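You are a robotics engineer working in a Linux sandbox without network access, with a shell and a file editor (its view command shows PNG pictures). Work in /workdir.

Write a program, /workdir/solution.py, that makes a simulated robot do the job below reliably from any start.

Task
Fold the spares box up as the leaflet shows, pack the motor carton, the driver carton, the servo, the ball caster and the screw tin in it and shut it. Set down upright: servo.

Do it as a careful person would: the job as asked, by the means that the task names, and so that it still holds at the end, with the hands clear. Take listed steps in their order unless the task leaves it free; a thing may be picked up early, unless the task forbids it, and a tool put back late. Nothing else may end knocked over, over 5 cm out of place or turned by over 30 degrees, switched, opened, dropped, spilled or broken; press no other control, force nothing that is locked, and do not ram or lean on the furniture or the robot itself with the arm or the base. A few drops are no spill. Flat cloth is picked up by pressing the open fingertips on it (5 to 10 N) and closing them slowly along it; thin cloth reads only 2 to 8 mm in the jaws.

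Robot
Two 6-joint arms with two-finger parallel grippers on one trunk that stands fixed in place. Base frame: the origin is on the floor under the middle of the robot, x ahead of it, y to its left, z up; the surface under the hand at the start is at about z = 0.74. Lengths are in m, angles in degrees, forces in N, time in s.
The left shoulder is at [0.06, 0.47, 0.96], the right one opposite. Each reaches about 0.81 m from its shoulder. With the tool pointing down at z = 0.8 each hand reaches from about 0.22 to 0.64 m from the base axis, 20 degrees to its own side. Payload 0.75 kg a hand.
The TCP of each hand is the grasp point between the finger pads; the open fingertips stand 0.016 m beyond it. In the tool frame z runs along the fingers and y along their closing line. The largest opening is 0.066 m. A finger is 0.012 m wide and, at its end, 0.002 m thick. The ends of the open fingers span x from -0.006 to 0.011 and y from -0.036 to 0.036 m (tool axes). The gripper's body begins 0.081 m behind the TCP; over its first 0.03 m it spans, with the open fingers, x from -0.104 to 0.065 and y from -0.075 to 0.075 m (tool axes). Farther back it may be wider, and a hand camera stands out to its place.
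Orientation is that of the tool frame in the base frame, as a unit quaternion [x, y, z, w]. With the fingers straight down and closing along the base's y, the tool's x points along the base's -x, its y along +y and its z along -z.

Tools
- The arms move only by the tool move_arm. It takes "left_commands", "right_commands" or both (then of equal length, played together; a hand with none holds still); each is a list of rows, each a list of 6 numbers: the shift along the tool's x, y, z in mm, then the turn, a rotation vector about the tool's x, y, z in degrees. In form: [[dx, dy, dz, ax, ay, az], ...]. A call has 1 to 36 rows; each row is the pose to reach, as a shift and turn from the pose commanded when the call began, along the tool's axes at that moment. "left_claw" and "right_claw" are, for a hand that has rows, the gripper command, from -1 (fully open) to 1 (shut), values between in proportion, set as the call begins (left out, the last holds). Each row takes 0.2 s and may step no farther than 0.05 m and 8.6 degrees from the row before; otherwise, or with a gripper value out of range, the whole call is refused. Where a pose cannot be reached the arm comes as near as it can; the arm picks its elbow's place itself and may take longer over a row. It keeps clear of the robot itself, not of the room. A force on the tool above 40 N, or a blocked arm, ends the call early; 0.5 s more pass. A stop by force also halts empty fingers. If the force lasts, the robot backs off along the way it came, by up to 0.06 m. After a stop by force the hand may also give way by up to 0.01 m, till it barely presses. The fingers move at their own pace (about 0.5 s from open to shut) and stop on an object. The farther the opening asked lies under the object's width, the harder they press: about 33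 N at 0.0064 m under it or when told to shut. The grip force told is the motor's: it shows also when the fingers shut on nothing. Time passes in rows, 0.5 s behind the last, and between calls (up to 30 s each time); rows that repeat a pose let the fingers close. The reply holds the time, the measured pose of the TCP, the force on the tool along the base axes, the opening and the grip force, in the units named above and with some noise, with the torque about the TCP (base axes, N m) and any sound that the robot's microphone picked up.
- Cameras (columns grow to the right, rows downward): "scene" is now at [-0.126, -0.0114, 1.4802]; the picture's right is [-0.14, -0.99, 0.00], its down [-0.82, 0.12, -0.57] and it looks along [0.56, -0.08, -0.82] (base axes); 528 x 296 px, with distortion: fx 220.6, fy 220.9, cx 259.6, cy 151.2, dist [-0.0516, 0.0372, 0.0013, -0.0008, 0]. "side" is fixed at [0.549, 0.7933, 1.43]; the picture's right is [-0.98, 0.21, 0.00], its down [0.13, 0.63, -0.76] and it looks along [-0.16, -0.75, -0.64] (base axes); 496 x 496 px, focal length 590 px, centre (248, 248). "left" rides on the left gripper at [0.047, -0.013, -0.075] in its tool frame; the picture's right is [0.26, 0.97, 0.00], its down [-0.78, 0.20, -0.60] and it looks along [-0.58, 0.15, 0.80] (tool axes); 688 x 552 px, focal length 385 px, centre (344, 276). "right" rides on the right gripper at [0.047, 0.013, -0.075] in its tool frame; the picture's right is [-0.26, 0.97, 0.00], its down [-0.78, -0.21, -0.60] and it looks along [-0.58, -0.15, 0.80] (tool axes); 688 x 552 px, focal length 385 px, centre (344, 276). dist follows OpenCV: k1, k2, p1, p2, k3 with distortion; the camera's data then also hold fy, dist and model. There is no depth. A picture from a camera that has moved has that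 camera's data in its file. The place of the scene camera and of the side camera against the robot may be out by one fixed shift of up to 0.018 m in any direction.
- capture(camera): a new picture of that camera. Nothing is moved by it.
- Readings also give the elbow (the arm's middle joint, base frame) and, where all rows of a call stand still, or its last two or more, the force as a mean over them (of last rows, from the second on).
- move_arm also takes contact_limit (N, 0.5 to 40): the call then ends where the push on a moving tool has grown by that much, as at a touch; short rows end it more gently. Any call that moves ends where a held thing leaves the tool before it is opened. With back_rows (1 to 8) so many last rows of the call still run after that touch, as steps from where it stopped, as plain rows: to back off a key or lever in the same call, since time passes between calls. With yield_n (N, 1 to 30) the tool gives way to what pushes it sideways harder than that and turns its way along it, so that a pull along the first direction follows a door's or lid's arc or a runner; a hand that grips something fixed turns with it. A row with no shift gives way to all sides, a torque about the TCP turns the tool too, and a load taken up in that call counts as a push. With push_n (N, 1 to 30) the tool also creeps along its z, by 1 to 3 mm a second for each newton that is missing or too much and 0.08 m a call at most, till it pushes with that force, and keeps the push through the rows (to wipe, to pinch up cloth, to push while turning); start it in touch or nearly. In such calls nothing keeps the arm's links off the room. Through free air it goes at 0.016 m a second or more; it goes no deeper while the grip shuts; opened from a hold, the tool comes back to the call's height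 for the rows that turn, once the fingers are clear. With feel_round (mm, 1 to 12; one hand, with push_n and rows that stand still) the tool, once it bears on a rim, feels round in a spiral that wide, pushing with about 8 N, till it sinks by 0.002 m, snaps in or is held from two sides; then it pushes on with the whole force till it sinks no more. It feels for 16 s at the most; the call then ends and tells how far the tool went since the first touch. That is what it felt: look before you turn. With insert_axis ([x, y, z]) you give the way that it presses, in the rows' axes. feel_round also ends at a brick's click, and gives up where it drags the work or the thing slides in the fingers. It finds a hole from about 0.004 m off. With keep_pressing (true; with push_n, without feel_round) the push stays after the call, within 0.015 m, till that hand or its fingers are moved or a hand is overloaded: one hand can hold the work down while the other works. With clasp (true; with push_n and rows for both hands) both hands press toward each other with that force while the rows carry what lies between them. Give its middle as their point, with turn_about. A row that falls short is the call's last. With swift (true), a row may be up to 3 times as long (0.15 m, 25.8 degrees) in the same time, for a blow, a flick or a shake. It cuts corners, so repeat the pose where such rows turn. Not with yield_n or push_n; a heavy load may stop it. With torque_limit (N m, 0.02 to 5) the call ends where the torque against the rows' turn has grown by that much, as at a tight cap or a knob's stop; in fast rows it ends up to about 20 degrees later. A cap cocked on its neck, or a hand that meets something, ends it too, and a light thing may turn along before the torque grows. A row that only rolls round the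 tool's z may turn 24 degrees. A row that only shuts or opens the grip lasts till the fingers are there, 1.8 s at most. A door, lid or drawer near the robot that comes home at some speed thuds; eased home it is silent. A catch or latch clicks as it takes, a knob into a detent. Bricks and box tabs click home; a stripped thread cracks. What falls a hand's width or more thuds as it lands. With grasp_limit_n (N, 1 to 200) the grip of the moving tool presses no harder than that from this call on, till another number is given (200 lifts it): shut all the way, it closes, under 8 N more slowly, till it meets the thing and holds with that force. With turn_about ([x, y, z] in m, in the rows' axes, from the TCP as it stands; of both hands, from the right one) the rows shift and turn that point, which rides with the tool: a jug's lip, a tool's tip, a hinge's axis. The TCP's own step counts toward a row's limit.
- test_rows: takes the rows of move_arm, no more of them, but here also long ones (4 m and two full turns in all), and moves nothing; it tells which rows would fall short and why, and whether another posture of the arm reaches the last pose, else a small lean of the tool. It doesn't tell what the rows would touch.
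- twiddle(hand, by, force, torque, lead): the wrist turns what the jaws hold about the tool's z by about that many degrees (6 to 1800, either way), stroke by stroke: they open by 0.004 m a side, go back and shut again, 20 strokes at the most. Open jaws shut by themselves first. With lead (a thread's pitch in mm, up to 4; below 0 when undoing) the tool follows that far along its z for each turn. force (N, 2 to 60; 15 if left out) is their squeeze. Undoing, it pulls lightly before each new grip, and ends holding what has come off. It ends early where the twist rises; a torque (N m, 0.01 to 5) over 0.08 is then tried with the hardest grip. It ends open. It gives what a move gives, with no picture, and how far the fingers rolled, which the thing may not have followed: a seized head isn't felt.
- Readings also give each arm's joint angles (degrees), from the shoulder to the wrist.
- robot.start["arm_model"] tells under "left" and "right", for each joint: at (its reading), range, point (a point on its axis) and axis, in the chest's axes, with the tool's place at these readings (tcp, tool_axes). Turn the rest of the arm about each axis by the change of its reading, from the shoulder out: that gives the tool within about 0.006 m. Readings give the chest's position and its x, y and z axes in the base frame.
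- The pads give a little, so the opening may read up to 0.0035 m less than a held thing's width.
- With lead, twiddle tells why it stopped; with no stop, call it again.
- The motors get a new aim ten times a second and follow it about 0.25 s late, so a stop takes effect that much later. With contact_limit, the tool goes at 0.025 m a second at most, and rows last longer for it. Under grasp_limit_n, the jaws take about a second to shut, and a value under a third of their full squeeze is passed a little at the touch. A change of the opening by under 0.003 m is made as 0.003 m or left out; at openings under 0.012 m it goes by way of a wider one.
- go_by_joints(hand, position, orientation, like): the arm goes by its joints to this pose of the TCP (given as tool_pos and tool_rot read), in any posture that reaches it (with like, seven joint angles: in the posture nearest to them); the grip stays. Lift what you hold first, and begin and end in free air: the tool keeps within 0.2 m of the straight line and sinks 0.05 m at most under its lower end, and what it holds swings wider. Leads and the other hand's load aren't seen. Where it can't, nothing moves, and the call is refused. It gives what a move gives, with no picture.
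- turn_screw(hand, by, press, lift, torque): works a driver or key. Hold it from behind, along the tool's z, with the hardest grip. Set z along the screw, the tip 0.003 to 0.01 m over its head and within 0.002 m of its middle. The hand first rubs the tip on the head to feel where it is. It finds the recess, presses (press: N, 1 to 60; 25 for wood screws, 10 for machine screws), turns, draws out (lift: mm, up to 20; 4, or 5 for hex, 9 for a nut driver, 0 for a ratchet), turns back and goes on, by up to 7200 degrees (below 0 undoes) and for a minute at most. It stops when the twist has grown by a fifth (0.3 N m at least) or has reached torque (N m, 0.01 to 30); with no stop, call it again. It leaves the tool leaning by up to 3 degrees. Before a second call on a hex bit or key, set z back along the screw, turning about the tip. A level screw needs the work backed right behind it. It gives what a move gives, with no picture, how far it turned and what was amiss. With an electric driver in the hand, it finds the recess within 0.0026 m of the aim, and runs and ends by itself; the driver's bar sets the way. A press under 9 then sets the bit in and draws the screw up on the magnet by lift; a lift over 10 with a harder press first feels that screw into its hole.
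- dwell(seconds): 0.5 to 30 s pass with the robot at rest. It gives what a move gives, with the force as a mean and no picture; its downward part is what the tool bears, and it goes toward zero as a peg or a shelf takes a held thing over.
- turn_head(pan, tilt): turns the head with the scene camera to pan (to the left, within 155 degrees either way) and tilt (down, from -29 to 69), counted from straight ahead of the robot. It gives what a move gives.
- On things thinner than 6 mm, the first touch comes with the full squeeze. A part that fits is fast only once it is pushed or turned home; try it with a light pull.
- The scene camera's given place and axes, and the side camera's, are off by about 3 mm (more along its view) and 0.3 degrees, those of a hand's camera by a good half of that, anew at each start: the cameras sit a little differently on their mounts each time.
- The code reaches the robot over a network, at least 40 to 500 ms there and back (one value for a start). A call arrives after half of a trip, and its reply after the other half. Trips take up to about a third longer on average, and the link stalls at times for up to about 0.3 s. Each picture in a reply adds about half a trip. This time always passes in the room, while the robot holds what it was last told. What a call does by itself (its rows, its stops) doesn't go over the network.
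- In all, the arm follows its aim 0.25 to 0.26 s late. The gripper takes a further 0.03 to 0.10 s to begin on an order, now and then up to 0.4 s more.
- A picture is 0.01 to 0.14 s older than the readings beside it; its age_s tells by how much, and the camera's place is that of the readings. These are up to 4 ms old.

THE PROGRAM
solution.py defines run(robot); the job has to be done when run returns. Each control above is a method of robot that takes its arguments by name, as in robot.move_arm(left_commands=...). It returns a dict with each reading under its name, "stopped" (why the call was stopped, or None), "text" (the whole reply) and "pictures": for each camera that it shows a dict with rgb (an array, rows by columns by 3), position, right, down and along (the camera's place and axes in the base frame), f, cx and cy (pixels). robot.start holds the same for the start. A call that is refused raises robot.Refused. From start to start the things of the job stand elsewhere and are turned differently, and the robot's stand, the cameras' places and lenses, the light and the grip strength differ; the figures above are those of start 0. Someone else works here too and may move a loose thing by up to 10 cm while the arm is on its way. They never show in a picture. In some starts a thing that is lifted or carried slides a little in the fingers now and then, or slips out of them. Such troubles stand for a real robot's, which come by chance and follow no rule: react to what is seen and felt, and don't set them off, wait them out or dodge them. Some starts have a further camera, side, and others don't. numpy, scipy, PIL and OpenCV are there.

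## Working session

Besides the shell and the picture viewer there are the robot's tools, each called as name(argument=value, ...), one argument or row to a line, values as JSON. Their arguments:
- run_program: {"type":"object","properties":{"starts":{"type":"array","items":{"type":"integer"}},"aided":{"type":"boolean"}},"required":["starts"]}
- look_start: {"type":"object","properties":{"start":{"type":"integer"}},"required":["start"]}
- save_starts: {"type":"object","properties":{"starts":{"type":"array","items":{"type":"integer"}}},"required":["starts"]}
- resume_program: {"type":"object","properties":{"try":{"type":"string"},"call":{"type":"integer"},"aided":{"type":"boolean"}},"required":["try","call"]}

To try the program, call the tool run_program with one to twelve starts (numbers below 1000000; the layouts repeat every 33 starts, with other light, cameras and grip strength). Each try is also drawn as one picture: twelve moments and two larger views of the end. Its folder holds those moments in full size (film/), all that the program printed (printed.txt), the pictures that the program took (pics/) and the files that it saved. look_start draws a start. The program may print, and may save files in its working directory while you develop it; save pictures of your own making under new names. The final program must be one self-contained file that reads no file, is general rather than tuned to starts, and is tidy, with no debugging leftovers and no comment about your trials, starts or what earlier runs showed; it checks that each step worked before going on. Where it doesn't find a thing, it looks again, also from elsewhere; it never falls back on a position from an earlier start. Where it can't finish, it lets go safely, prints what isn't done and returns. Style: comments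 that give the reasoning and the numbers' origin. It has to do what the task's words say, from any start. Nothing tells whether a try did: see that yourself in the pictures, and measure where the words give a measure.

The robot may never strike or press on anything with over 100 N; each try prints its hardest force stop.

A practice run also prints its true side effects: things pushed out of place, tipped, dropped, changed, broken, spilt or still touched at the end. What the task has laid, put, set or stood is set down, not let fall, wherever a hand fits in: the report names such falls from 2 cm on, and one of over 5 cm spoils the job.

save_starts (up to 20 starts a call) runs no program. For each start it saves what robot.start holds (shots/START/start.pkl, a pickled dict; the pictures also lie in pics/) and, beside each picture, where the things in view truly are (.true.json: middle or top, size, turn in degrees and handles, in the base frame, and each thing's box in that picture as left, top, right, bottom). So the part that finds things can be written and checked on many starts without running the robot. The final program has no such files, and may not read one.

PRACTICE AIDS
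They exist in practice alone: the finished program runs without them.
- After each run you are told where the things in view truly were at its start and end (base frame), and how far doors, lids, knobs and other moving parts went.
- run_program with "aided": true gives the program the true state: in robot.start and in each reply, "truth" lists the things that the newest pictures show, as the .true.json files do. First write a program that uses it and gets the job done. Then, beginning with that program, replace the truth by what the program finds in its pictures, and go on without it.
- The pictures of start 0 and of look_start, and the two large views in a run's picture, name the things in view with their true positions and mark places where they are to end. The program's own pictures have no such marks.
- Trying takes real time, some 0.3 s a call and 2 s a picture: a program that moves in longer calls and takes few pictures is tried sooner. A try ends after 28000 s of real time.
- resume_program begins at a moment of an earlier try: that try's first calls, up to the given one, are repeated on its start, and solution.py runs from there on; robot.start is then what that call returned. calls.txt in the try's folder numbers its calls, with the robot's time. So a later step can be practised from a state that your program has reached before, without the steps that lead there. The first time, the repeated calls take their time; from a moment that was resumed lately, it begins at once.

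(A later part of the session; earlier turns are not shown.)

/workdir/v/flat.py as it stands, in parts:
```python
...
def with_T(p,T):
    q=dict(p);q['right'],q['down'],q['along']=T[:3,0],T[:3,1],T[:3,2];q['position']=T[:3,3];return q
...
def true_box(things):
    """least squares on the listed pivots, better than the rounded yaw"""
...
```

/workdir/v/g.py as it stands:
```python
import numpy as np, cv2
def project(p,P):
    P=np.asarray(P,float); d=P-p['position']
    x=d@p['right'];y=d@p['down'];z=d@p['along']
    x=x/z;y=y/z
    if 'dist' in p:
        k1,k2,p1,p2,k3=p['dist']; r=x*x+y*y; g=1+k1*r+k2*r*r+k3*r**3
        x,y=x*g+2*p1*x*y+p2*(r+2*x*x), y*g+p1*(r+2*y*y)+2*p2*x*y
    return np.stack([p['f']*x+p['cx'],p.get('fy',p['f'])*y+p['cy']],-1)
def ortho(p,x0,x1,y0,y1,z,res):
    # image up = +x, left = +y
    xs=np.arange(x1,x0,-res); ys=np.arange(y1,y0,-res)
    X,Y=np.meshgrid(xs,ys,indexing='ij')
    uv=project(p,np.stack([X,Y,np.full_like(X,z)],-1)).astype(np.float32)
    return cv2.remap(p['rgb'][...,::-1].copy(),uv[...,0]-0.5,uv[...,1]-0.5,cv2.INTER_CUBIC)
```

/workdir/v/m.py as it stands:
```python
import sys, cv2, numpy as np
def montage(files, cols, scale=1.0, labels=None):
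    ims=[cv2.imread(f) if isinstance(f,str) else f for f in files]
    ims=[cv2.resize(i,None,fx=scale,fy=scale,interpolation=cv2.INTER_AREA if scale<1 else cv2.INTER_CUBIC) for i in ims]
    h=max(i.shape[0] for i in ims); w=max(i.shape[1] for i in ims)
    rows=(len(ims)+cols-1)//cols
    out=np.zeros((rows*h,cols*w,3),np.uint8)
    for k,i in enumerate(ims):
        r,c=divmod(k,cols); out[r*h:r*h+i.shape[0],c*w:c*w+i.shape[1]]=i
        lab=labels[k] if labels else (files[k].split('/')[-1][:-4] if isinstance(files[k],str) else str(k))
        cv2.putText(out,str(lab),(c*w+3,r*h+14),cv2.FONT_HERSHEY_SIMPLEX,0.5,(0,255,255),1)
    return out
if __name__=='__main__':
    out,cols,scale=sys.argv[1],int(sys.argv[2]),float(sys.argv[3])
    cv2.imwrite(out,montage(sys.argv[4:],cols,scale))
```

View /workdir/v/a.png

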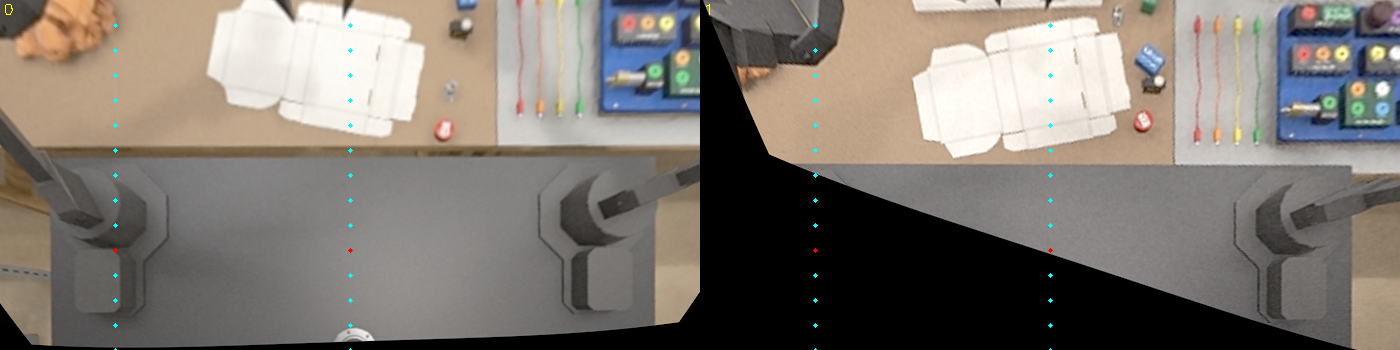

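```bash
mkdir -p /workdir/src; cd /workdir; cat > src/a_head.py <<'EOF'
import numpy as np
import cv2
from scipy.spatial.transform import Rotation as Rot

HANDS = ("left", "right")
TABLE = 0.74            # height of the table top, as the task gives it
UP = np.array([0.0, 0.0, 1.0])
DEG = np.pi / 180


class GiveUp(Exception):
    """A step could not be done, even after trying again."""


# ---------------------------------------------------------------- geometry

def unit(v):
    v = np.asarray(v, float)
    return v / np.linalg.norm(v, axis=-1, keepdims=True)


def turn(axis, angle):
    """Rotation matrix about a unit axis (Rodrigues), angle in radians."""
    x, y, z = axis
    k = np.array([[0, -z, y], [z, 0, -x], [-y, x, 0]])
    return np.eye(3) + np.sin(angle) * k + (1 - np.cos(angle)) * (k @ k)


def rotvec(R):
    return cv2.Rodrigues(np.ascontiguousarray(R[:3, :3]))[0][:, 0]


def pose(R=None, p=(0, 0, 0)):
    T = np.eye(4)
    if R is not None:
        T[:3, :3] = R
    T[:3, 3] = p
    return T


def twist(x):
    """Pose from a shift and a rotation vector."""
    return pose(cv2.Rodrigues(np.array(x[3:6], float))[0], x[:3])


def inv(T):
    R = T[:3, :3].T
    return pose(R, -R @ T[:3, 3])


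def apply(T, P):
    return np.asarray(P, float) @ T[:3, :3].T + T[:3, 3]


def shifted(T, d):
    return pose(T[:3, :3], T[:3, 3] + d)


def blend(A, B, s):
    R = A[:3, :3] @ cv2.Rodrigues(s * rotvec(A[:3, :3].T @ B[:3, :3]))[0]
    return pose(R, (1 - s) * A[:3, 3] + s * B[:3, 3])


def apart(A, B):
    """Distance and angle between two poses."""
    return np.linalg.norm(A[:3, 3] - B[:3, 3]), np.linalg.norm(rotvec(A[:3, :3].T @ B[:3, :3]))


def wrap(a):
    return (a + np.pi) % (2 * np.pi) - np.pi


def tool_axes(along, closing):
    """Tool orientation: fingers along `along`, closing line nearest to `closing`."""
    z = unit(along)
    y = unit(closing - z * np.dot(closing, z))
    return np.stack([np.cross(y, z), y, z], 1)
EOF
cat > src/b_arm.py <<'EOF'


# ---------------------------------------------------------------- the arms

JOINTS = [0, 1, 3, 4, 5, 6]     # the third joint of the readings is a dummy
TIP = np.array([0.005, 0.0, 0.0155])    # end of the shut fingers in the tool frame
OPEN = 0.066


class Arm:
    """Kinematics of one arm, the errors of its readings and the friction of its joints."""

    # Spread of the error terms before anything is seen: joint zeros (6), shift (3) and
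    # tilt (2) of the base, sag of shoulder and elbow per N m (2), scale of the waist (1),
    # and the seat of the hand camera (6). They follow the task's "millimetres and degrees".
    SPREAD = np.r_[np.array([1.2, 1.5, 1.5, 3, 3, 3]) * DEG, [0.004] * 3, [0.5 * DEG] * 2,
                   [0.06 * DEG] * 2, 0.006, [0.0016] * 3, [0.2 * DEG] * 3]

    def __init__(self, start, hand):
        self.hand = hand
        self.side = 1 if hand == "left" else -1
        model, chest = start["arm_model"][hand], np.array(start["chest position"])
        self.q0 = np.radians(model["at"])[JOINTS]
        self.points = np.array(model["point"])[JOINTS] + chest
        self.axes = unit(np.array(model["axis"])[JOINTS])
        self.limits = np.radians(model["range"])[JOINTS]
        self.home = pose(Rot.from_matrix(np.array(model["tool_axes"]).T).as_matrix(),
                         model["tcp"] + chest)
        self.shoulder = self.points[1]
        self.mount = pose(Rot.from_euler("ZXZ", [-90 - 14.83 * self.side, 36.65, 180],
                                         degrees=True).as_matrix(),
                          (0.0474, -0.0126 * self.side, -0.0753))
        self.errors = np.zeros(len(self.SPREAD))
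        self.q = self.q0.copy()
        self.command = self.home.copy()     # pose that the motors were last told
        self.goal = None                    # true pose last aimed at
        self.width = start[hand + "_width"]
        self.force = np.zeros(3)
        # Command less reading while a joint turns up or down; refined from every free move.
        self.lag_up = np.radians([0.18, -0.1, 0.12, 0.25, 0.3, 0.15])
        self.lag_down = np.radians([-0.22, -2.3, -0.8, -0.25, -0.4, -0.25])

    def chain(self, q):
        """Nominal tool pose, and each joint's point and axis."""
        R, t = np.eye(3), np.zeros(3)
        points, axes = np.empty((6, 3)), np.empty((6, 3))
        for j in range(6):
            p = self.points[j]
            points[j], axes[j] = R @ p + t, R @ self.axes[j]
            r = turn(self.axes[j], q[j] - self.q0[j])
            t = t + R @ (p - r @ p)
            R = R @ r
        return pose(R, t) @ self.home, points, axes

    def weight(self, q):
        """Rough torque of the arm's own weight on shoulder and elbow (N m)."""
        _, points, _ = self.chain(q)
        out = np.array([np.cos(q[0] - self.q0[0]), np.sin(q[0] - self.q0[0])])
        radial = unit(points[4] - points[1] - UP * (points[4] - points[1])[2])
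        r = (points - points[1]) @ radial
        elbow = 9.81 * (0.7 * (r[3] - r[2]) + 0.75 * (r[5] - r[2]))
        return np.array([elbow + 9.81 * 1.9 * r[2], elbow])

    def actual(self, q, errors=None):
        """True tool pose at the joint readings q."""
        e = self.errors if errors is None else errors
        bent = q + e[:6]
        bent[0] += e[13] * (q[0] - 0.9)
        bent[1:3] += e[11:13] * (self.weight(q) - (7.0, 3.0))
        base = twist(np.r_[0, 0, 0, e[9:11], 0])
        base[:3, 3] = e[6:9] + self.shoulder - base[:3, :3] @ self.shoulder
        return base @ self.chain(bent)[0]

    def camera(self, q, errors=None):
        e = self.errors if errors is None else errors
        return self.actual(q, e) @ self.mount @ twist(e[14:20])

    def nominal_joints(self, T, q, rounds=40):
        """Damped Newton steps to the joints at which the nominal tool is at T."""
        q = q.copy()
        for _ in range(rounds):
            C, points, axes = self.chain(q)
            miss = np.r_[T[:3, 3] - C[:3, 3], 0.2 * rotvec(T[:3, :3] @ C[:3, :3].T)]
            if miss @ miss < 1e-9:
                break
            J = np.vstack([np.cross(axes, C[:3, 3] - points).T, 0.2 * axes.T])
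            step = np.linalg.solve(J.T @ J + 2e-5 * np.eye(6), J.T @ miss)
            q = np.clip(q + step * min(1, 0.4 / max(abs(step).max(), 1e-9)), *self.limits.T)
        return q, np.linalg.norm(miss)

    def solve(self, T, q=None):
        """Joint readings at which the tool truly is at T, and the miss left over."""
        q = self.q if q is None else q
        for _ in range(6):
            aim = T @ inv(self.actual(q)) @ self.chain(q)[0]
            last, (q, miss) = q, self.nominal_joints(aim, q)
            if abs(q - last).max() < 0.004:
                break
        return q, miss

    def read(self, reply):
        """The pose reading is finer than the joint readings, so it is used to refine them."""
        h = self.hand
        T = pose(Rot.from_quat(reply[h + "_tool_rot"]).as_matrix(), reply[h + "_tool_pos"])
        q = np.radians(reply[h + "_joint angles"])[JOINTS]
        C, points, axes = self.chain(q)
        w = np.array([1 / 1e-4] * 3 + [1 / 1e-3] * 3)
        J = np.vstack([np.cross(axes, C[:3, 3] - points).T, axes.T]) * w[:, None]
        miss = np.r_[T[:3, 3] - C[:3, 3], rotvec(T[:3, :3] @ C[:3, :3].T)] * w
        self.q = q + np.linalg.solve(J.T @ J + np.eye(6) / 1e-3 ** 2, J.T @ miss)
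        self.width = reply[h + "_width"]
        self.force = np.array(reply.get(h + "_mean force", reply[h + "_contact_force"]), float)

    @property
    def now(self):
        return self.actual(self.q)

    def lags(self, q):
        """Lag when turning up and down; the shoulder's grows with the weight on it."""
        scale = np.ones(6)
        scale[1] = 0.45 + 0.55 * self.weight(q)[0] / 7.0
        return self.lag_up * scale, self.lag_down * scale, scale

    def commands(self, poses, hold, relax):
        """Motor poses that lead the tool through the true poses in spite of friction.

        A joint starts to turn only when its command leads it by the lag, so the lag is
        added in the direction in which each joint has to go. With `relax` the command
        then returns to the middle of that band, where the joints do not creep.
        """
        q = at = self.q
        lead = np.zeros(6)
        moved = np.zeros(6)
        out = []
        for T in poses:
            q, miss = self.solve(T, q)
            if miss > 0.004:
                raise GiveUp(f"the {self.hand} arm cannot reach {T[:3, 3].round(3)}")
            step = q - at
            go = abs(step) > 0.04 * DEG
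            moved = np.where(go, np.where(np.sign(step) == lead, moved, 0) + abs(step), moved)
            lead = np.where(go, np.sign(step), lead)
            at = np.where(go, q, at)
            up, down, _ = self.lags(q)
            out.append(self.chain(q + (up + down) / 2 + lead * (up - down) / 2)[0])
        self.aim = (q, lead, moved)
        out += [out[-1]] * hold
        if relax:
            out.append(self.chain(q + (up + down) / 2)[0])
        return out

    def learn(self):
        """Refine the lags from where a move through free air has ended."""
        q, lead, moved = self.aim
        miss = np.clip((q - self.q) / self.lags(q)[2], -0.6 * DEG, 0.6 * DEG)
        gain = np.where(moved > 1.0 * DEG, 0.25, 0.0)
        self.lag_up += gain * miss * (lead > 0)
        self.lag_down += gain * miss * (lead < 0)
        self.lag_down = np.minimum(self.lag_down, self.lag_up)


def line(A, poses, step, angle=7 * DEG):
    """Poses from A through `poses`, no more than `step` apart."""
    out = []
    for B in poses:
        d, a = apart(A, B)
        n = int(max(d / step, a / angle) - 1e-6) + 1
        out += [blend(A, B, (i + 1) / n) for i in range(n)]
        A = B
    return out


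class Body:
    """Moves the two arms in terms of true poses."""

    def __init__(self, robot):
        self.robot = robot
        self.arms = {h: Arm(robot.start, h) for h in HANDS}
        self.take(robot.start)

    def take(self, reply):
        self.reply = reply
        for arm in self.arms.values():
            arm.read(reply)
        return reply

    def send(self, commands, claws=None):
        """Play motor poses; the shorter list waits at its end."""
        commands = {h: list(c) for h, c in commands.items()}
        n = max(len(c) for c in commands.values())
        last = {h: self.arms[h].command for h in commands}
        rows = []
        for i in range(n):
            # A row may step 0.05 m and 8.6 degrees; longer steps are split.
            nxt = {h: c[min(i, len(c) - 1)] for h, c in commands.items()}
            gaps = [apart(last[h], nxt[h]) for h in nxt]
            k = int(max(max(d / 0.048, a / (8.3 * DEG)) for d, a in gaps)) + 1
            rows += [{h: blend(last[h], nxt[h], (j + 1) / k) for h in nxt} for j in range(k)]
            last = nxt
        for i in range(0, len(rows), 36):
            part, call = rows[i:i + 36], {}
            for h in commands:
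                origin = inv(self.arms[h].command)
                steps = [origin @ row[h] for row in part]
                call[h + "_commands"] = [np.r_[E[:3, 3] * 1000, rotvec(E) / DEG].tolist() for E in steps]
                self.arms[h].command = part[-1][h]
                if claws and h in claws:
                    call[h + "_claw"] = float(np.clip(1 - 2 * claws[h] / OPEN, -1, 1))
            if self.take(self.robot.move_arm(**call))["stopped"]:
                return self.stopped(commands)
        return True

    def stopped(self, hands):
        print("stopped:", self.reply["stopped"])
        for h in hands:
            arm = self.arms[h]
            arm.command, arm.goal = arm.chain(arm.q)[0], arm.now
        return False

    def follow(self, paths, step=0.03, claws=None, hold=1, relax=True, free=False):
        """Lead each hand through its true poses. `free` says that nothing is touched."""
        commands = {}
        for h, poses in paths.items():
            arm = self.arms[h]
            commands[h] = arm.commands(line(arm.now, poses, step), hold, relax)
            arm.goal = poses[-1]
        done = self.send(commands, claws)
        if done and free:
            for h in paths:
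                self.arms[h].learn()
        return done

    def settle(self, hand, T, within=0.001, tries=3):
        """Repeat the aim until the readings put the fingertips within reach of it."""
        arm = self.arms[hand]
        for _ in range(tries):
            if np.linalg.norm(apply(arm.now, TIP) - apply(T, TIP)) < within:
                return True
            self.follow({hand: [T]})
        return False

    def jump(self, hand, T, like=None):
        """Go by the joints through free air; this also fixes what the motors are told."""
        arm = self.arms[hand]
        q, miss = arm.solve(T, like)
        up, down, _ = arm.lags(q)
        C = arm.chain(q + (up + down) / 2)[0]
        self.take(self.robot.go_by_joints(
            hand=hand, position=C[:3, 3].tolist(), orientation=Rot.from_matrix(C[:3, :3]).as_quat().tolist(),
            like=np.insert(np.degrees(q), 2, 0).tolist()))
        arm.command, arm.goal = C, T

    def grip(self, hand, width, rows=3):
        self.send({hand: [self.arms[hand].command] * rows}, {hand: width})
EOF
sed -i '/out = np.array(\[np.cos(q\[0\] - self.q0/d' src/b_arm.py
cat > v/dev.py <<'EOF'
import sys,pickle,glob
sys.path.insert(0,'/workdir/v')
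for f in sorted(glob.glob('/workdir/src/[a-z]_*.py')): exec(compile(open(f).read(),f,'exec'))
np.set_printoptions(suppress=True,linewidth=200,precision=3)
EOF
cat > v/cal6.py <<'EOF'
import sys;sys.path.insert(0,'v')
from cal3 import out,least_squares,true_box,with_T,cam
from g import project as proj
from dev import *
L=pickle.load(open(f'runs/005_start15/log.pkl','rb'));B=true_box(L[0]['truth']+[t for r in L for t in r['truth']]);E={}
for h in HANDS:
    a=Arm(L[0],h);d=[]
    for r,e in zip(L[1:],out[15]):
        if e['h']==h and e['n']>60: a.read(r);e['qq']=a.q;e['ok']=abs(e['inf']['r'])<1;d.append(e)
    def res(x):
        R=[]
        for e in d:
            i=e['inf'];k=e['ok'];R.append(((proj(with_T(cam,inv(B)@a.camera(e['qq'],x*a.SPREAD)),i['P'][k])-i['tgt'][k])*i['nn'][k]).sum(1))
        return np.concatenate(R+[x*3])
    s=least_squares(res,np.zeros(20));print(s.x,np.sqrt(np.mean(s.fun**2)));E[h]=s.x*a.SPREAD
pickle.dump(E,open('v/err15.pkl','wb'))
EOF
python3 v/cal6.py
cat > v/exp.py <<'EOF'
from dev import *
from flat import true_box
SHORT={'front wall':'fw','wall top':'wt','inner wall':'iw','left side':'nS','right side':'fS','left front ear':'nFE','right front ear':'fFE','left back ear':'nBE','right back ear':'fBE','back wall':'bw','lid':'lid','lid flap':'flap','left lid wing':'nW','right lid wing':'fW'}
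class Exp(Body):
    def __init__(s,robot):
        s.f=open('log.txt','w',buffering=1);s.n=0;s.truth=[];s.shots=[]
        Body.__init__(s,robot)
        E=pickle.load(open('/workdir/v/err15.pkl','rb'))
        for h in HANDS: s.arms[h].errors=E[h]
        s.B=true_box(robot.start['truth'])
    def take(s,r):
        s.truth=r.get('truth',s.truth);s.n+=1;return Body.take(s,r)
    def ang(s): return {SHORT[t['name'][11:]]:t['now'] for t in s.truth if 'now' in t and t['name'][11:] in SHORT}
    def log(s,tag,h=None):
        b=[t for t in s.truth if t['name']=='spares box'];o=''
        if b: b=b[0];o='box %s %s t%s'%(b['centre'],b['yaw'],b['tilt'])
        if h: a=s.arms[h];o+=' tip %s F %s w%.0f'%((apply(inv(s.B),apply(a.now,TIP))*1000).round(1),a.force.round(0),a.width*1000)
        print(s.n-1,tag,o,' '.join('%s=%.0f'%(k,v) for k,v in s.ang().items() if abs(v)>0.6),file=s.f)
    def cap(s,*cams):
        for c in cams:
            r=s.robot.capture(camera=c);s.n+=1;s.truth=r.get('truth',s.truth)
            s.shots.append(dict(cam=c,pic=r['pictures'][c],q={h:s.arms[h].q for h in HANDS},w={h:s.arms[h].width for h in HANDS},truth=s.truth))
    def save(s): pickle.dump(s.shots,open('shots.pkl','wb'))
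    def at(s,p,along,closing,tip=TIP):
        R=tool_axes(s.B[:3,:3]@np.array(along,float),s.B[:3,:3]@np.array(closing,float))
        return pose(R,apply(s.B,np.array(p)/1000)-R@tip)
    def park(s,h):
        a=s.arms[h];s.jump(h,pose(tool_axes([0.15,-0.15*a.side,-1],np.array([0.6*a.side,0.8,0])),[0.32,0.2*a.side,0.95]))
def lean(az,tilt):
    return np.array([np.cos(az*DEG)*np.sin(tilt*DEG),np.sin(az*DEG)*np.sin(tilt*DEG),-np.cos(tilt*DEG)])
EOF
cat > solution.py <<'EOF'
import sys; sys.path.insert(0,'/workdir/v')
from exp import *
def run(robot):
    e=Exp(robot); e.park('left'); e.park('right'); e.take(robot.turn_head(pan=25,tilt=50)); e.cap('side'); e.log('start')
    print([t['name'] for t in e.truth],file=e.f)
    # pin with left
    P=lambda z:e.at([20,40,z],lean(-70,30),[1,0,0])
    e.follow({'left':[P(60),P(20)]},claws={'left':0},free=True); e.log('above','left')
    for z in (10,6,3,0,-5,-10,-15,-20,-25):
        e.follow({'left':[P(z)]},relax=False,hold=2); e.log('z%d'%z,'left')
    # right: near wall edge; leaning back 25 deg
    Q=lambda u,z:e.at([u,-20,z],lean(20,28),[1,0,0] if 0 else [0,1,0],tip=np.array([0.0,0,0.0155]))
    Q=lambda u,z:e.at([u,-20,z],lean(0,25),[-1,0,0])
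    e.follow({'right':[Q(-148,100),Q(-148,20)]},claws={'right':0},free=True); e.log('above','right')
    for z in (8,3,0,-2):
        e.follow({'right':[Q(-148,z)]},relax=False); e.log('z%d'%z,'right')
    for u in (-142,-139,-136,-133,-130):
        e.follow({'right':[Q(u,-1)]},relax=False); e.log('u%d'%u,'right')
    e.cap('side','right')
    for a in (5,10,20,30,45,60):
        r=46-8
        e.follow({'right':[Q(-91.5-r*np.cos(a*DEG),r*np.sin(a*DEG))]},step=0.003,relax=False); e.log('a%d'%a,'right')
        if a in(20,60): e.cap('side')
    e.follow({'right':[Q(-150,60),Q(-150,100)]}); e.log('off','right')
    e.take(robot.dwell(seconds=5)); e.log('5s')
    e.cap('side')
    e.save()
EOF
cat > v/last.sh <<'EOF'
d=$(ls -d /workdir/runs/* | tail -1); echo $d; cat $d/log.txt
EOF
chmod +x v/last.sh
```

```text
[ 0.514  0.253 -0.109 -0.4    0.588 -0.751  1.678  0.319  0.318  0.485 -0.469 -0.355 -0.054  0.311  0.544  0.56  -0.349 -0.69  -0.164 -0.132] 0.5432472119301283
[-0.748 -0.125  0.388  0.958 -0.26  -0.293 -0.487 -0.356  0.038 -0.028 -0.74   0.303 -1.64   0.538 -0.097  0.726 -0.344  0.48   0.6    0.436] 0.6027334936879598
```

run_program(
  starts=[15],
  aided=true,
)

```text
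start 15: the program ran to its end; ended at 70 s after 37 calls; force stops 0; side effects: spares is still touched; picture: runs/007_start15/film.png
truly, at the start (base frame, m): spares box middle [0.398, 0.004, 0.741], turned 11.0 degrees; motor carton middle [0.591, -0.226, 0.755], turned -20.0 degrees; spares box inside top [0.398, 0.006, 0.743], turned 11.0 degrees; driver carton middle [0.447, -0.222, 0.749], turned -128.0 degrees; servo middle [0.388, -0.228, 0.755], turned -94.0 degrees; ball caster middle [0.555, -0.151, 0.751], turned -4.0 degrees; screw tin middle [0.309, -0.207, 0.75], turned -152.0 degrees; spares box back wall middle [0.38, 0.102, 0.741], turned to -0.0 degrees (shut 90.0, open 0.0); spares box left side middle [0.286, -0.017, 0.741], turned to 0.0 degrees (shut 90.0, open 0.0); spares box left back ear middle [0.268, 0.08, 0.741], turned to 0.0 degrees (shut 90.0, open 0.0); spares box front wall middle [0.417, -0.093, 0.741], turned to -0.0 degrees (shut 90.0, open 0.0); spares box right side middle [0.511, 0.026, 0.741], turned to 0.0 degrees (shut 90.0, open 0.0); spares box left front ear middle [0.305, -0.117, 0.741], turned to -0.0 degrees (shut 90.0, open 0.0); spares box lid middle [0.363, 0.194, 0.741], turned to 0.0 degrees (shut 90.0, open 0.0); spares box right back ear middle [0.492, 0.123, 0.741], turned to 0.0 degrees (shut 90.0, open 0.0); spares box wall top middle [0.422, -0.119, 0.741], turned to -0.0 degrees (shut 90.0, open 0.0)
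truly, at the end (base frame, m): spares box middle [0.409, -0.006, 0.741], turned 11.0 degrees; motor carton middle [0.591, -0.226, 0.755], turned -20.0 degrees; spares box inside top [0.408, -0.004, 0.743], turned 11.0 degrees; driver carton middle [0.447, -0.222, 0.749], turned -128.0 degrees; ball caster middle [0.555, -0.151, 0.751], turned -4.0 degrees; screw tin middle [0.309, -0.207, 0.75], turned -152.0 degrees; spares box back wall middle [0.39, 0.092, 0.742], turned to 0.2 degrees (shut 90.0, open 0.0); spares box right side middle [0.521, 0.015, 0.742], turned to 0.2 degrees (shut 90.0, open 0.0); spares box right back ear middle [0.503, 0.112, 0.742], turned to 0.2 degrees (shut 90.0, open 0.0); spares box left side middle [0.296, -0.027, 0.742], turned to 0.2 degrees (shut 90.0, open 0.0); spares box front wall middle [0.427, -0.104, 0.742], turned to 0.2 degrees (shut 90.0, open 0.0); spares box left back ear middle [0.279, 0.07, 0.742], turned to 0.3 degrees (shut 90.0, open 0.0); spares box lid middle [0.373, 0.184, 0.742], turned to -0.3 degrees (shut 90.0, open 0.0); spares box wall top middle [0.432, -0.129, 0.742], turned to -0.0 degrees (shut 90.0, open 0.0); spares box right front ear middle [0.539, -0.085, 0.742], turned to -0.0 degrees (shut 90.0, open 0.0); spares box right lid wing middle [0.475, 0.206, 0.742], turned to 0.0 degrees (shut 90.0, open 0.0)
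truly, parts that move: spares box back wall turns from 90 (shut) to 0 (open) degrees: -0 at the start, -0 to 0.2 on the way, 0.2 at the end; spares box left side turns from 90 (shut) to 0 (open) degrees: 0 at the start, 0 to 0.2 on the way, 0.2 at the end; spares box left back ear turns from 90 (shut) to 0 (open) degrees: 0 at the start, 0 to 0.3 on the way, 0.3 at the end; spares box front wall turns from 90 (shut) to 0 (open) degrees: -0 at the start, -0 to 0.3 on the way, 0.2 at the end; spares box right side turns from 90 (shut) to 0 (open) degrees: 0 at the start, 0 to 0.2 on the way, 0.2 at the end; spares box left front ear turns from 90 (shut) to 0 (open) degrees: -0 at the start, -0 to -0 on the way, 0 at the end; spares box lid turns from 90 (shut) to 0 (open) degrees: 0 at the start, -0.3 to 0 on the way, -0.3 at the end; spares box right back ear turns from 90 (shut) to 0 (open) degrees: 0 at the start, 0 to 0.2 on the way, 0.2 at the end
```

```bash
cd /workdir; v/last.sh;  d=$(ls -d runs/* | tail -1); python3 v/m.py v/a.png 4 0.9 $(ls $d/pics/*side.png | tail -4)
```

```text
/workdir/runs/007_start15
4 start box [0.398, 0.004, 0.741] 11.0 t0 
['spares box', 'motor carton', 'spares box inside', 'driver carton', 'servo', 'ball caster', 'screw tin', 'spares box lid', 'spares box left lid wing', 'spares box lid flap', 'spares box left front ear', 'spares box back wall', 'spares box left back ear', 'spares box inner wall', 'spares box wall top', 'spares box right lid wing']
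5 above box [0.398, 0.004, 0.741] 11.0 t0 tip [21.  42.7 18. ] F [-4.  6. -1.] w0 
6 z10 box [0.398, 0.004, 0.741] 11.0 t0 tip [21.2 38.9  9.8] F [-6.  8.  6.] w0 
7 z6 box [0.398, 0.005, 0.741] 11.0 t0 tip [19.8 39.1  5.7] F [ 1. -0.  5.] w0 
8 z3 box [0.399, 0.005, 0.741] 11.0 t0 tip [20.6 38.9  5.8] F [-7.  7.  9.] w0 
9 z0 box [0.401, 0.002, 0.741] 11.0 t0 tip [22.4 36.4  5.8] F [-9.  8. 10.] w0 
10 z-5 box [0.402, 0.002, 0.741] 11.0 t0 tip [23.1 35.5  5.4] F [-2.  2. 14.] w0 
11 z-10 box [0.403, 0.001, 0.741] 11.0 t0 tip [23.8 33.9  5.4] F [-4.  6. 19.] w0 
12 z-15 box [0.406, -0.003, 0.741] 11.0 t0 tip [25.9 30.2  5.3] F [-10.  12.  22.] w0 
13 z-20 box [0.407, -0.004, 0.741] 11.0 t0 tip [26.8 28.7  5. ] F [-4.  6. 25.] w0 
14 z-25 box [0.407, -0.004, 0.741] 11.0 t0 tip [27.2 28.1  4.9] F [-9. 12. 29.] w0 
15 above box [0.407, -0.005, 0.741] 11.0 t0 tip [-148.7  -19.7   67.3] F [1. 0. 5.] w0 
16 z8 box [0.408, -0.005, 0.741] 11.0 t0 tip [-151.2  -24.6   48. ] F [0. 4. 5.] w0 
17 z3 box [0.408, -0.005, 0.741] 11.0 t0 tip [-150.8  -23.    43.8] F [ -2. -10.   4.] w0 
18 z0 box [0.408, -0.005, 0.741] 11.0 t0 tip [-151.7  -23.7   43.5] F [-1. -5.  3.] w0 
19 z-2 box [0.408, -0.005, 0.741] 11.0 t0 tip [-150.7  -22.    43.6] F [-1.  3.  4.] w0 
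20 u-142 box [0.408, -0.005, 0.741] 11.0 t0 tip [-147.   -25.2   44.8] F [ -5. -12.   4.] w0 
21 u-139 box [0.408, -0.005, 0.741] 11.0 t0 tip [-143.4  -23.9   45.6] F [-3. -8.  5.] w0 
22 u-136 box [0.408, -0.005, 0.741] 11.0 t0 tip [-141.3  -25.6   44.4] F [ -4. -11.   5.] w0 
23 u-133 box [0.408, -0.005, 0.741] 11.0 t0 tip [-137.8  -25.5   44.3] F [ -4. -13.   5.] w0 
24 u-130 box [0.408, -0.005, 0.741] 11.0 t0 tip [-134.7  -24.2   44.8] F [-3. -9.  4.] w0 
27 a5 box [0.408, -0.005, 0.741] 11.0 t0 tip [-131.6  -21.6   51.7] F [-0.  0.  6.] w0 
28 a10 box [0.408, -0.005, 0.741] 11.0 t0 tip [-132.6  -25.4   52.5] F [ -5. -11.   4.] w0 
29 a20 box [0.408, -0.006, 0.741] 11.0 t0 tip [-129.6  -22.1   61.3] F [-2. -1.  6.] w0 
31 a30 box [0.408, -0.006, 0.741] 11.0 t0 tip [-128.5  -25.1   64.8] F [ -5. -10.   3.] w0 
32 a45 box [0.408, -0.006, 0.741] 11.0 t0 tip [-121.4  -22.2   74.4] F [-2. -4.  6.] w0 
33 a60 box [0.409, -0.006, 0.741] 11.0 t0 tip [-114.3  -25.2   78.5] F [ -4. -12.   3.] w0 
35 off box [0.409, -0.006, 0.741] 11.0 t0 tip [-153.5  -21.9  142.9] F [ 3. 13. -1.] w0 
36 5s box [0.409, -0.006, 0.741] 11.0 t0 
```

View /workdir/v/a.png

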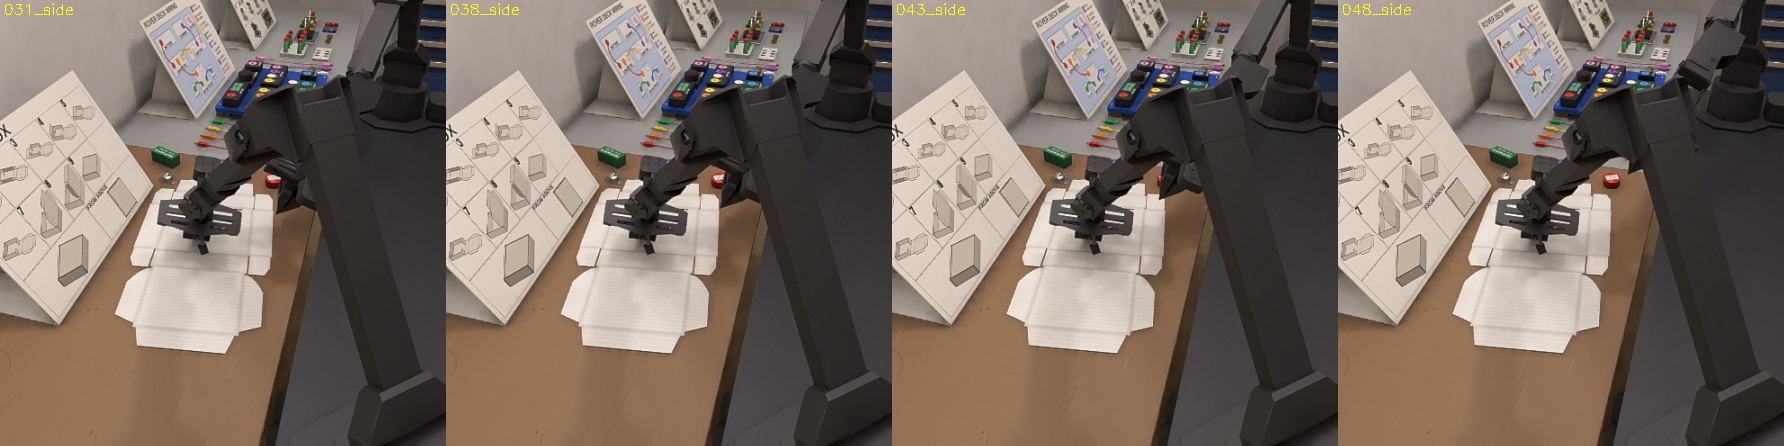

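```bash
cd /workdir; python3 - <<'EOF'
s=open('v/exp.py').read()
s=s.replace("s.n+=1;return Body.take(s,r)","""s.n+=1
        for l in r['text'].split('\\n'):
            if not l.startswith(('clock','left_','right_','chest','head pan','left joints allow','right joints allow')): print('   #',l[:200],file=s.f)
        return Body.take(s,r)""")
s=s.replace("    def save(s)","""    def rebox(s):
        b=[t for t in s.truth if t['name']=='spares box'][0];s.B=true_box(s.truth) if max(abs(v) for v in s.ang().values())<2 else pose(turn(UP,b['yaw']*DEG),b['centre'][:2]+[TABLE])
    def save(s)""")
open('v/exp.py','w').write(s)
EOF
cat > solution.py <<'EOF'
import sys; sys.path.insert(0,'/workdir/v')
from exp import *
def run(robot):
    e=Exp(robot); e.park('left'); e.park('right'); e.take(robot.turn_head(pan=25,tilt=50)); e.log('start')
    P=lambda u,z:e.at([u,50,z],lean(-70,25),[1,0,0])
    e.follow({'left':[P(10,60),P(10,20)]},claws={'left':0},free=True)
    e.follow({'left':[P(10,-4)]},step=0.005,relax=False); e.log('pin','left')
    e.follow({'left':[P(10,-4),P(40,-4)]},step=0.005,relax=False); e.log('drag','left')
    e.follow({'left':[P(40,-10)]},step=0.005,relax=False); e.log('pin','left')
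    e.rebox()
    Q=lambda u,z:e.at([u,-20,z],lean(15,16),[0,1,0],tip=np.array([0.0,0,0.0155]))
    e.follow({'right':[Q(-148,100),Q(-148,20)]},claws={'right':0},free=True); e.log('above','right')
    for z in (8,3,0):
        e.follow({'right':[Q(-148,z)]},relax=False); e.log('z%d'%z,'right')
    for u in (-142,-139,-136,-133,-130):
        e.follow({'right':[Q(u,0)]},relax=False); e.log('u%d'%u,'right')
    e.cap('scene','right')
    for a in (5,10,20,30,45,60):
        r=46-8
        e.follow({'right':[Q(-91.5-r*np.cos(a*DEG),r*np.sin(a*DEG))]},step=0.003,relax=False); e.log('a%d'%a,'right')
        if a in(20,60): e.cap('right','scene');e.log('')
    e.follow({'right':[Q(-150,60),Q(-150,100)]}); e.log('off','right')
    e.take(robot.dwell(seconds=5)); e.log('5s')
    e.cap('right')
    e.save()
EOF
```

```text
(no output)
```

run_program(
  starts=[15],
  aided=true,
)

```text
start 15: the program ran to its end; ended at 48 s after 31 calls; force stops 0; side effects: spares is still touched; picture: runs/008_start15/film.png
truly, at the start (base frame, m): spares box middle [0.398, 0.004, 0.741], turned 11.0 degrees; motor carton middle [0.591, -0.226, 0.755], turned -20.0 degrees; spares box inside top [0.398, 0.006, 0.743], turned 11.0 degrees; driver carton middle [0.447, -0.222, 0.749], turned -128.0 degrees; servo middle [0.388, -0.228, 0.755], turned -94.0 degrees; ball caster middle [0.555, -0.151, 0.751], turned -4.0 degrees; screw tin middle [0.309, -0.207, 0.75], turned -152.0 degrees; spares box back wall middle [0.38, 0.102, 0.741], turned to -0.0 degrees (shut 90.0, open 0.0); spares box left side middle [0.286, -0.017, 0.741], turned to 0.0 degrees (shut 90.0, open 0.0); spares box left back ear middle [0.268, 0.08, 0.741], turned to 0.0 degrees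 (shut 90.0, open 0.0); spares box front wall middle [0.417, -0.093, 0.741], turned to -0.0 degrees (shut 90.0, open 0.0); spares box right side middle [0.511, 0.026, 0.741], turned to 0.0 degrees (shut 90.0, open 0.0); spares box left front ear middle [0.305, -0.117, 0.741], turned to -0.0 degrees (shut 90.0, open 0.0); spares box lid middle [0.363, 0.194, 0.741], turned to 0.0 degrees (shut 90.0, open 0.0); spares box right back ear middle [0.492, 0.123, 0.741], turned to 0.0 degrees (shut 90.0, open 0.0); spares box wall top middle [0.422, -0.119, 0.741], turned to -0.0 degrees (shut 90.0, open 0.0)
truly, at the end (base frame, m): spares box middle [0.428, 0.002, 0.741], turned 10.0 degrees; motor carton middle [0.591, -0.226, 0.755], turned -20.0 degrees; spares box inside top [0.427, 0.004, 0.743], turned 10.0 degrees; driver carton middle [0.447, -0.222, 0.749], turned -128.0 degrees; servo middle [0.388, -0.228, 0.755], turned -94.0 degrees; ball caster middle [0.564, -0.15, 0.751], turned -8.0 degrees; screw tin middle [0.309, -0.207, 0.75], turned -152.0 degrees; spares box back wall middle [0.41, 0.1, 0.741], turned to 0.1 degrees (shut 90.0, open 0.0); spares box right back ear middle [0.523, 0.119, 0.742], turned to 0.1 degrees (shut 90.0, open 0.0); spares box right side middle [0.54, 0.022, 0.742], turned to 0.1 degrees (shut 90.0, open 0.0); spares box left side middle [0.315, -0.018, 0.742], turned to 0.1 degrees (shut 90.0, open 0.0); spares box left back ear middle [0.298, 0.079, 0.742], turned to 0.1 degrees (shut 90.0, open 0.0); spares box left front ear middle [0.333, -0.118, 0.742], turned to 0.0 degrees (shut 90.0, open 0.0); spares box lid middle [0.394, 0.192, 0.742], turned to -0.1 degrees (shut 90.0, open 0.0); spares box front wall middle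 [0.445, -0.096, 0.742], turned to 0.3 degrees (shut 90.0, open 0.0); spares box right lid wing middle [0.496, 0.213, 0.742], turned to 0.0 degrees (shut 90.0, open 0.0)
truly, parts that move: spares box back wall turns from 90 (shut) to 0 (open) degrees: -0 at the start, -0 to 0.1 on the way, 0.1 at the end; spares box left side turns from 90 (shut) to 0 (open) degrees: 0 at the start, 0 to 0.2 on the way, 0.1 at the end; spares box left back ear turns from 90 (shut) to 0 (open) degrees: 0 at the start, 0 to 0.1 on the way, 0.1 at the end; spares box front wall turns from 90 (shut) to 0 (open) degrees: -0 at the start, -0 to 0.4 on the way, 0.3 at the end; spares box right side turns from 90 (shut) to 0 (open) degrees: 0 at the start, 0 to 0.1 on the way, 0.1 at the end; spares box left front ear turns from 90 (shut) to 0 (open) degrees: -0 at the start, -0 to -0 on the way, 0 at the end; spares box lid turns from 90 (shut) to 0 (open) degrees: 0 at the start, -0.1 to 0 on the way, -0.1 at the end; spares box right back ear turns from 90 (shut) to 0 (open) degrees: 0 at the start, 0 to 0.1 on the way, 0.1 at the end
```

```bash
cd /workdir; v/last.sh;  d=$(ls -d runs/* | tail -1); python3 v/m.py v/a.png 4 0.7 $(ls $d/pics/*right.png | tail -4)
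```

```text
/workdir/runs/008_start15
3 start box [0.398, 0.004, 0.741] 11.0 t0 
5 pin box [0.402, 0.001, 0.741] 11.0 t0 tip [12.7 44.9  5.1] F [-6. 12. 13.] w0 
6 drag box [0.424, 0.002, 0.741] 10.0 t0 tip [36.9 42.1  5.1] F [-13.   7.  11.] w0 
7 pin box [0.426, 0.002, 0.741] 10.0 t0 tip [38.9 41.3  4.8] F [-8.  3. 20.] w0 
8 above box [0.426, 0.002, 0.741] 10.0 t0 tip [-153.3  -20.7   19.4] F [-3. -7. -1.] w0 
9 z8 box [0.426, 0.002, 0.741] 10.0 t0 tip [-152.4  -19.6    6.4] F [-4. -9.  6.] w0 
10 z3 box [0.426, 0.002, 0.741] 10.0 t0 tip [-153.   -19.4    1.5] F [ -6. -12.   6.] w0 
11 z0 box [0.426, 0.002, 0.741] 10.0 t0 tip [-152.4  -18.6    1.7] F [ -4. -12.  11.] w0 
12 u-142 box [0.426, 0.002, 0.741] 10.0 t0 tip [-150.9  -17.4    1.5] F [-11. -14.  10.] w0 
13 u-139 box [0.426, 0.002, 0.741] 10.0 t0 tip [-147.5  -16.4    1.4] F [-12. -14.  11.] w0 
14 u-136 box [0.426, 0.002, 0.741] 10.0 t0 tip [-143.3  -14.7    1.6] F [-11. -15.  12.] w0 
15 u-133 box [0.426, 0.002, 0.741] 10.0 t0 tip [-142.3  -14.4    1.7] F [-11. -12.  10.] w0 
16 u-130 box [0.427, 0.002, 0.741] 10.0 t0 tip [-141.4  -14.6    1.6] F [-12. -14.  11.] w0 
19 a5 box [0.427, 0.002, 0.741] 10.0 t0 tip [-138.9  -15.9    2.2] F [-7. -5.  0.] w0 
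20 a10 box [0.427, 0.002, 0.741] 10.0 t0 tip [-135.2  -19.5    3.4] F [ 5. 13. -8.] w0 
21 a20 box [0.428, 0.002, 0.741] 10.0 t0 tip [-132.9  -21.1    8.9] F [-1. -2. -8.] w0 
23  box [0.428, 0.002, 0.741] 10.0 t0 
24 a30 box [0.428, 0.002, 0.741] 10.0 t0 tip [-129.7  -20.8   15.4] F [-0. -0. -9.] w0 
25 a45 box [0.428, 0.002, 0.741] 10.0 t0 tip [-123.5  -20.9   22.5] F [-1. -2. -9.] w0 
26 a60 box [0.428, 0.002, 0.741] 10.0 t0 tip [-115.5  -21.    28.7] F [-1. -0. -7.] w0 
28  box [0.428, 0.002, 0.741] 10.0 t0 
29 off box [0.428, 0.002, 0.741] 10.0 t0 tip [-155.7  -20.4   95.4] F [ 0.  1. -3.] w0 
30 5s box [0.428, 0.002, 0.741] 10.0 t0 
```

View /workdir/v/a.png

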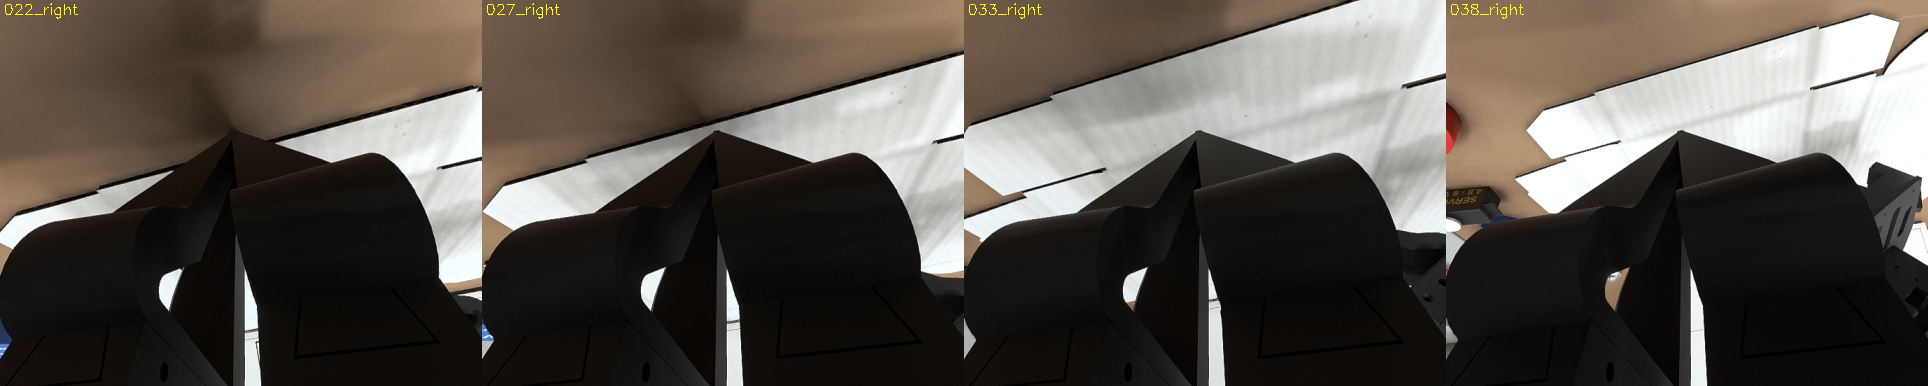

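```bash
cd /workdir; cat > solution.py <<'EOF'
import sys; sys.path.insert(0,'/workdir/v')
from exp import *
def run(robot):
    e=Exp(robot); e.park('left'); e.park('right'); e.take(robot.turn_head(pan=25,tilt=50)); e.log('start')
    P=lambda u,z:e.at([u,50,z],lean(-70,25),[1,0,0])
    e.follow({'left':[P(10,60),P(10,20)]},claws={'left':0},free=True)
    e.follow({'left':[P(10,-4)]},step=0.005,relax=False); e.log('pin','left')
    e.follow({'left':[P(10,-4),P(40,-4)]},step=0.005,relax=False); e.log('drag','left')
    e.follow({'left':[P(40,-10)]},step=0.005,relax=False); e.log('pin','left')
    e.rebox()
    Q=lambda u,z:e.at([u,-20,z],lean(15,25),[0,1,0],tip=np.array([0.0,0,0.0155]))
    e.follow({'right':[Q(-148,100),Q(-148,20)]},claws={'right':0},free=True); e.log('above','right')
    for z in (8,2):
        e.follow({'right':[Q(-148,z)]},relax=False); e.log('z%d'%z,'right')
    for u in (-140,-135,-130,-125):
        e.follow({'right':[Q(u,1)]},relax=False); e.log('u%d'%u,'right')
    e.cap('scene','right')
    for a in (5,10,20,30,45,60,75,90):
        r=46-11
        e.follow({'right':[Q(-91.5-r*np.cos(a*DEG),1.5+46*np.sin(a*DEG)*(1-a/500))]},step=0.003,relax=False); e.log('a%d'%a,'right')
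        if a in(20,60): e.cap('right','scene');e.log('')
    e.follow({'right':[Q(-150,60),Q(-150,100)]}); e.log('off','right')
    e.take(robot.dwell(seconds=5)); e.log('5s')
    e.cap('right')
    e.save()
EOF
```

```text
(no output)
```

run_program(
  starts=[15],
  aided=true,
)

```text
start 15: the program ran to its end; ended at 49 s after 31 calls; force stops 0; side effects: spares is still touched; picture: runs/009_start15/film.png
truly, at the start (base frame, m): spares box middle [0.398, 0.004, 0.741], turned 11.0 degrees; motor carton middle [0.591, -0.226, 0.755], turned -20.0 degrees; spares box inside top [0.398, 0.006, 0.743], turned 11.0 degrees; driver carton middle [0.447, -0.222, 0.749], turned -128.0 degrees; servo middle [0.388, -0.228, 0.755], turned -94.0 degrees; ball caster middle [0.555, -0.151, 0.751], turned -4.0 degrees; screw tin middle [0.309, -0.207, 0.75], turned -152.0 degrees; spares box back wall middle [0.38, 0.102, 0.741], turned to -0.0 degrees (shut 90.0, open 0.0); spares box left side middle [0.286, -0.017, 0.741], turned to 0.0 degrees (shut 90.0, open 0.0); spares box left back ear middle [0.268, 0.08, 0.741], turned to 0.0 degrees (shut 90.0, open 0.0); spares box front wall middle [0.417, -0.093, 0.741], turned to -0.0 degrees (shut 90.0, open 0.0); spares box right side middle [0.511, 0.026, 0.741], turned to 0.0 degrees (shut 90.0, open 0.0); spares box left front ear middle [0.305, -0.117, 0.741], turned to -0.0 degrees (shut 90.0, open 0.0); spares box lid middle [0.363, 0.194, 0.741], turned to 0.0 degrees (shut 90.0, open 0.0); spares box right back ear middle [0.492, 0.123, 0.741], turned to 0.0 degrees (shut 90.0, open 0.0); spares box wall top middle [0.422, -0.119, 0.741], turned to -0.0 degrees (shut 90.0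, open 0.0)
truly, at the end (base frame, m): spares box middle [0.431, 0.004, 0.741], turned 10.0 degrees; motor carton middle [0.591, -0.226, 0.755], turned -20.0 degrees; spares box inside top [0.43, 0.005, 0.743], turned 10.0 degrees; driver carton middle [0.447, -0.222, 0.749], turned -128.0 degrees; servo middle [0.388, -0.228, 0.755], turned -94.0 degrees; ball caster middle [0.568, -0.15, 0.751], turned -9.0 degrees; screw tin middle [0.309, -0.207, 0.75], turned -152.0 degrees; spares box back wall middle [0.413, 0.101, 0.741], turned to 0.1 degrees (shut 90.0, open 0.0); spares box right back ear middle [0.525, 0.121, 0.742], turned to 0.1 degrees (shut 90.0, open 0.0); spares box right side middle [0.543, 0.024, 0.742], turned to 0.1 degrees (shut 90.0, open 0.0); spares box left side middle [0.318, -0.017, 0.742], turned to 0.1 degrees (shut 90.0, open 0.0); spares box left back ear middle [0.301, 0.08, 0.742], turned to 0.2 degrees (shut 90.0, open 0.0); spares box left front ear middle [0.337, -0.117, 0.742], turned to 0.1 degrees (shut 90.0, open 0.0); spares box lid middle [0.396, 0.194, 0.742], turned to -0.1 degrees (shut 90.0, open 0.0); spares box front wall middle [0.448, -0.094, 0.742], turned to 0.3 degrees (shut 90.0, open 0.0); spares box right lid wing middle [0.498, 0.215, 0.742], turned to 0.0 degrees (shut 90.0, open 0.0)
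truly, parts that move: spares box back wall turns from 90 (shut) to 0 (open) degrees: -0 at the start, -0 to 0.1 on the way, 0.1 at the end; spares box left side turns from 90 (shut) to 0 (open) degrees: 0 at the start, -0.1 to 0.2 on the way, 0.1 at the end; spares box left back ear turns from 90 (shut) to 0 (open) degrees: 0 at the start, 0 to 0.2 on the way, 0.2 at the end; spares box front wall turns from 90 (shut) to 0 (open) degrees: -0 at the start, -0 to 0.3 on the way, 0.3 at the end; spares box right side turns from 90 (shut) to 0 (open) degrees: 0 at the start, 0 to 0.1 on the way, 0.1 at the end; spares box left front ear turns from 90 (shut) to 0 (open) degrees: -0 at the start, -0 to 0.1 on the way, 0.1 at the end; spares box lid turns from 90 (shut) to 0 (open) degrees: 0 at the start, -0.1 to 0 on the way, -0.1 at the end; spares box right back ear turns from 90 (shut) to 0 (open) degrees: 0 at the start, 0 to 0.1 on the way, 0.1 at the end
```

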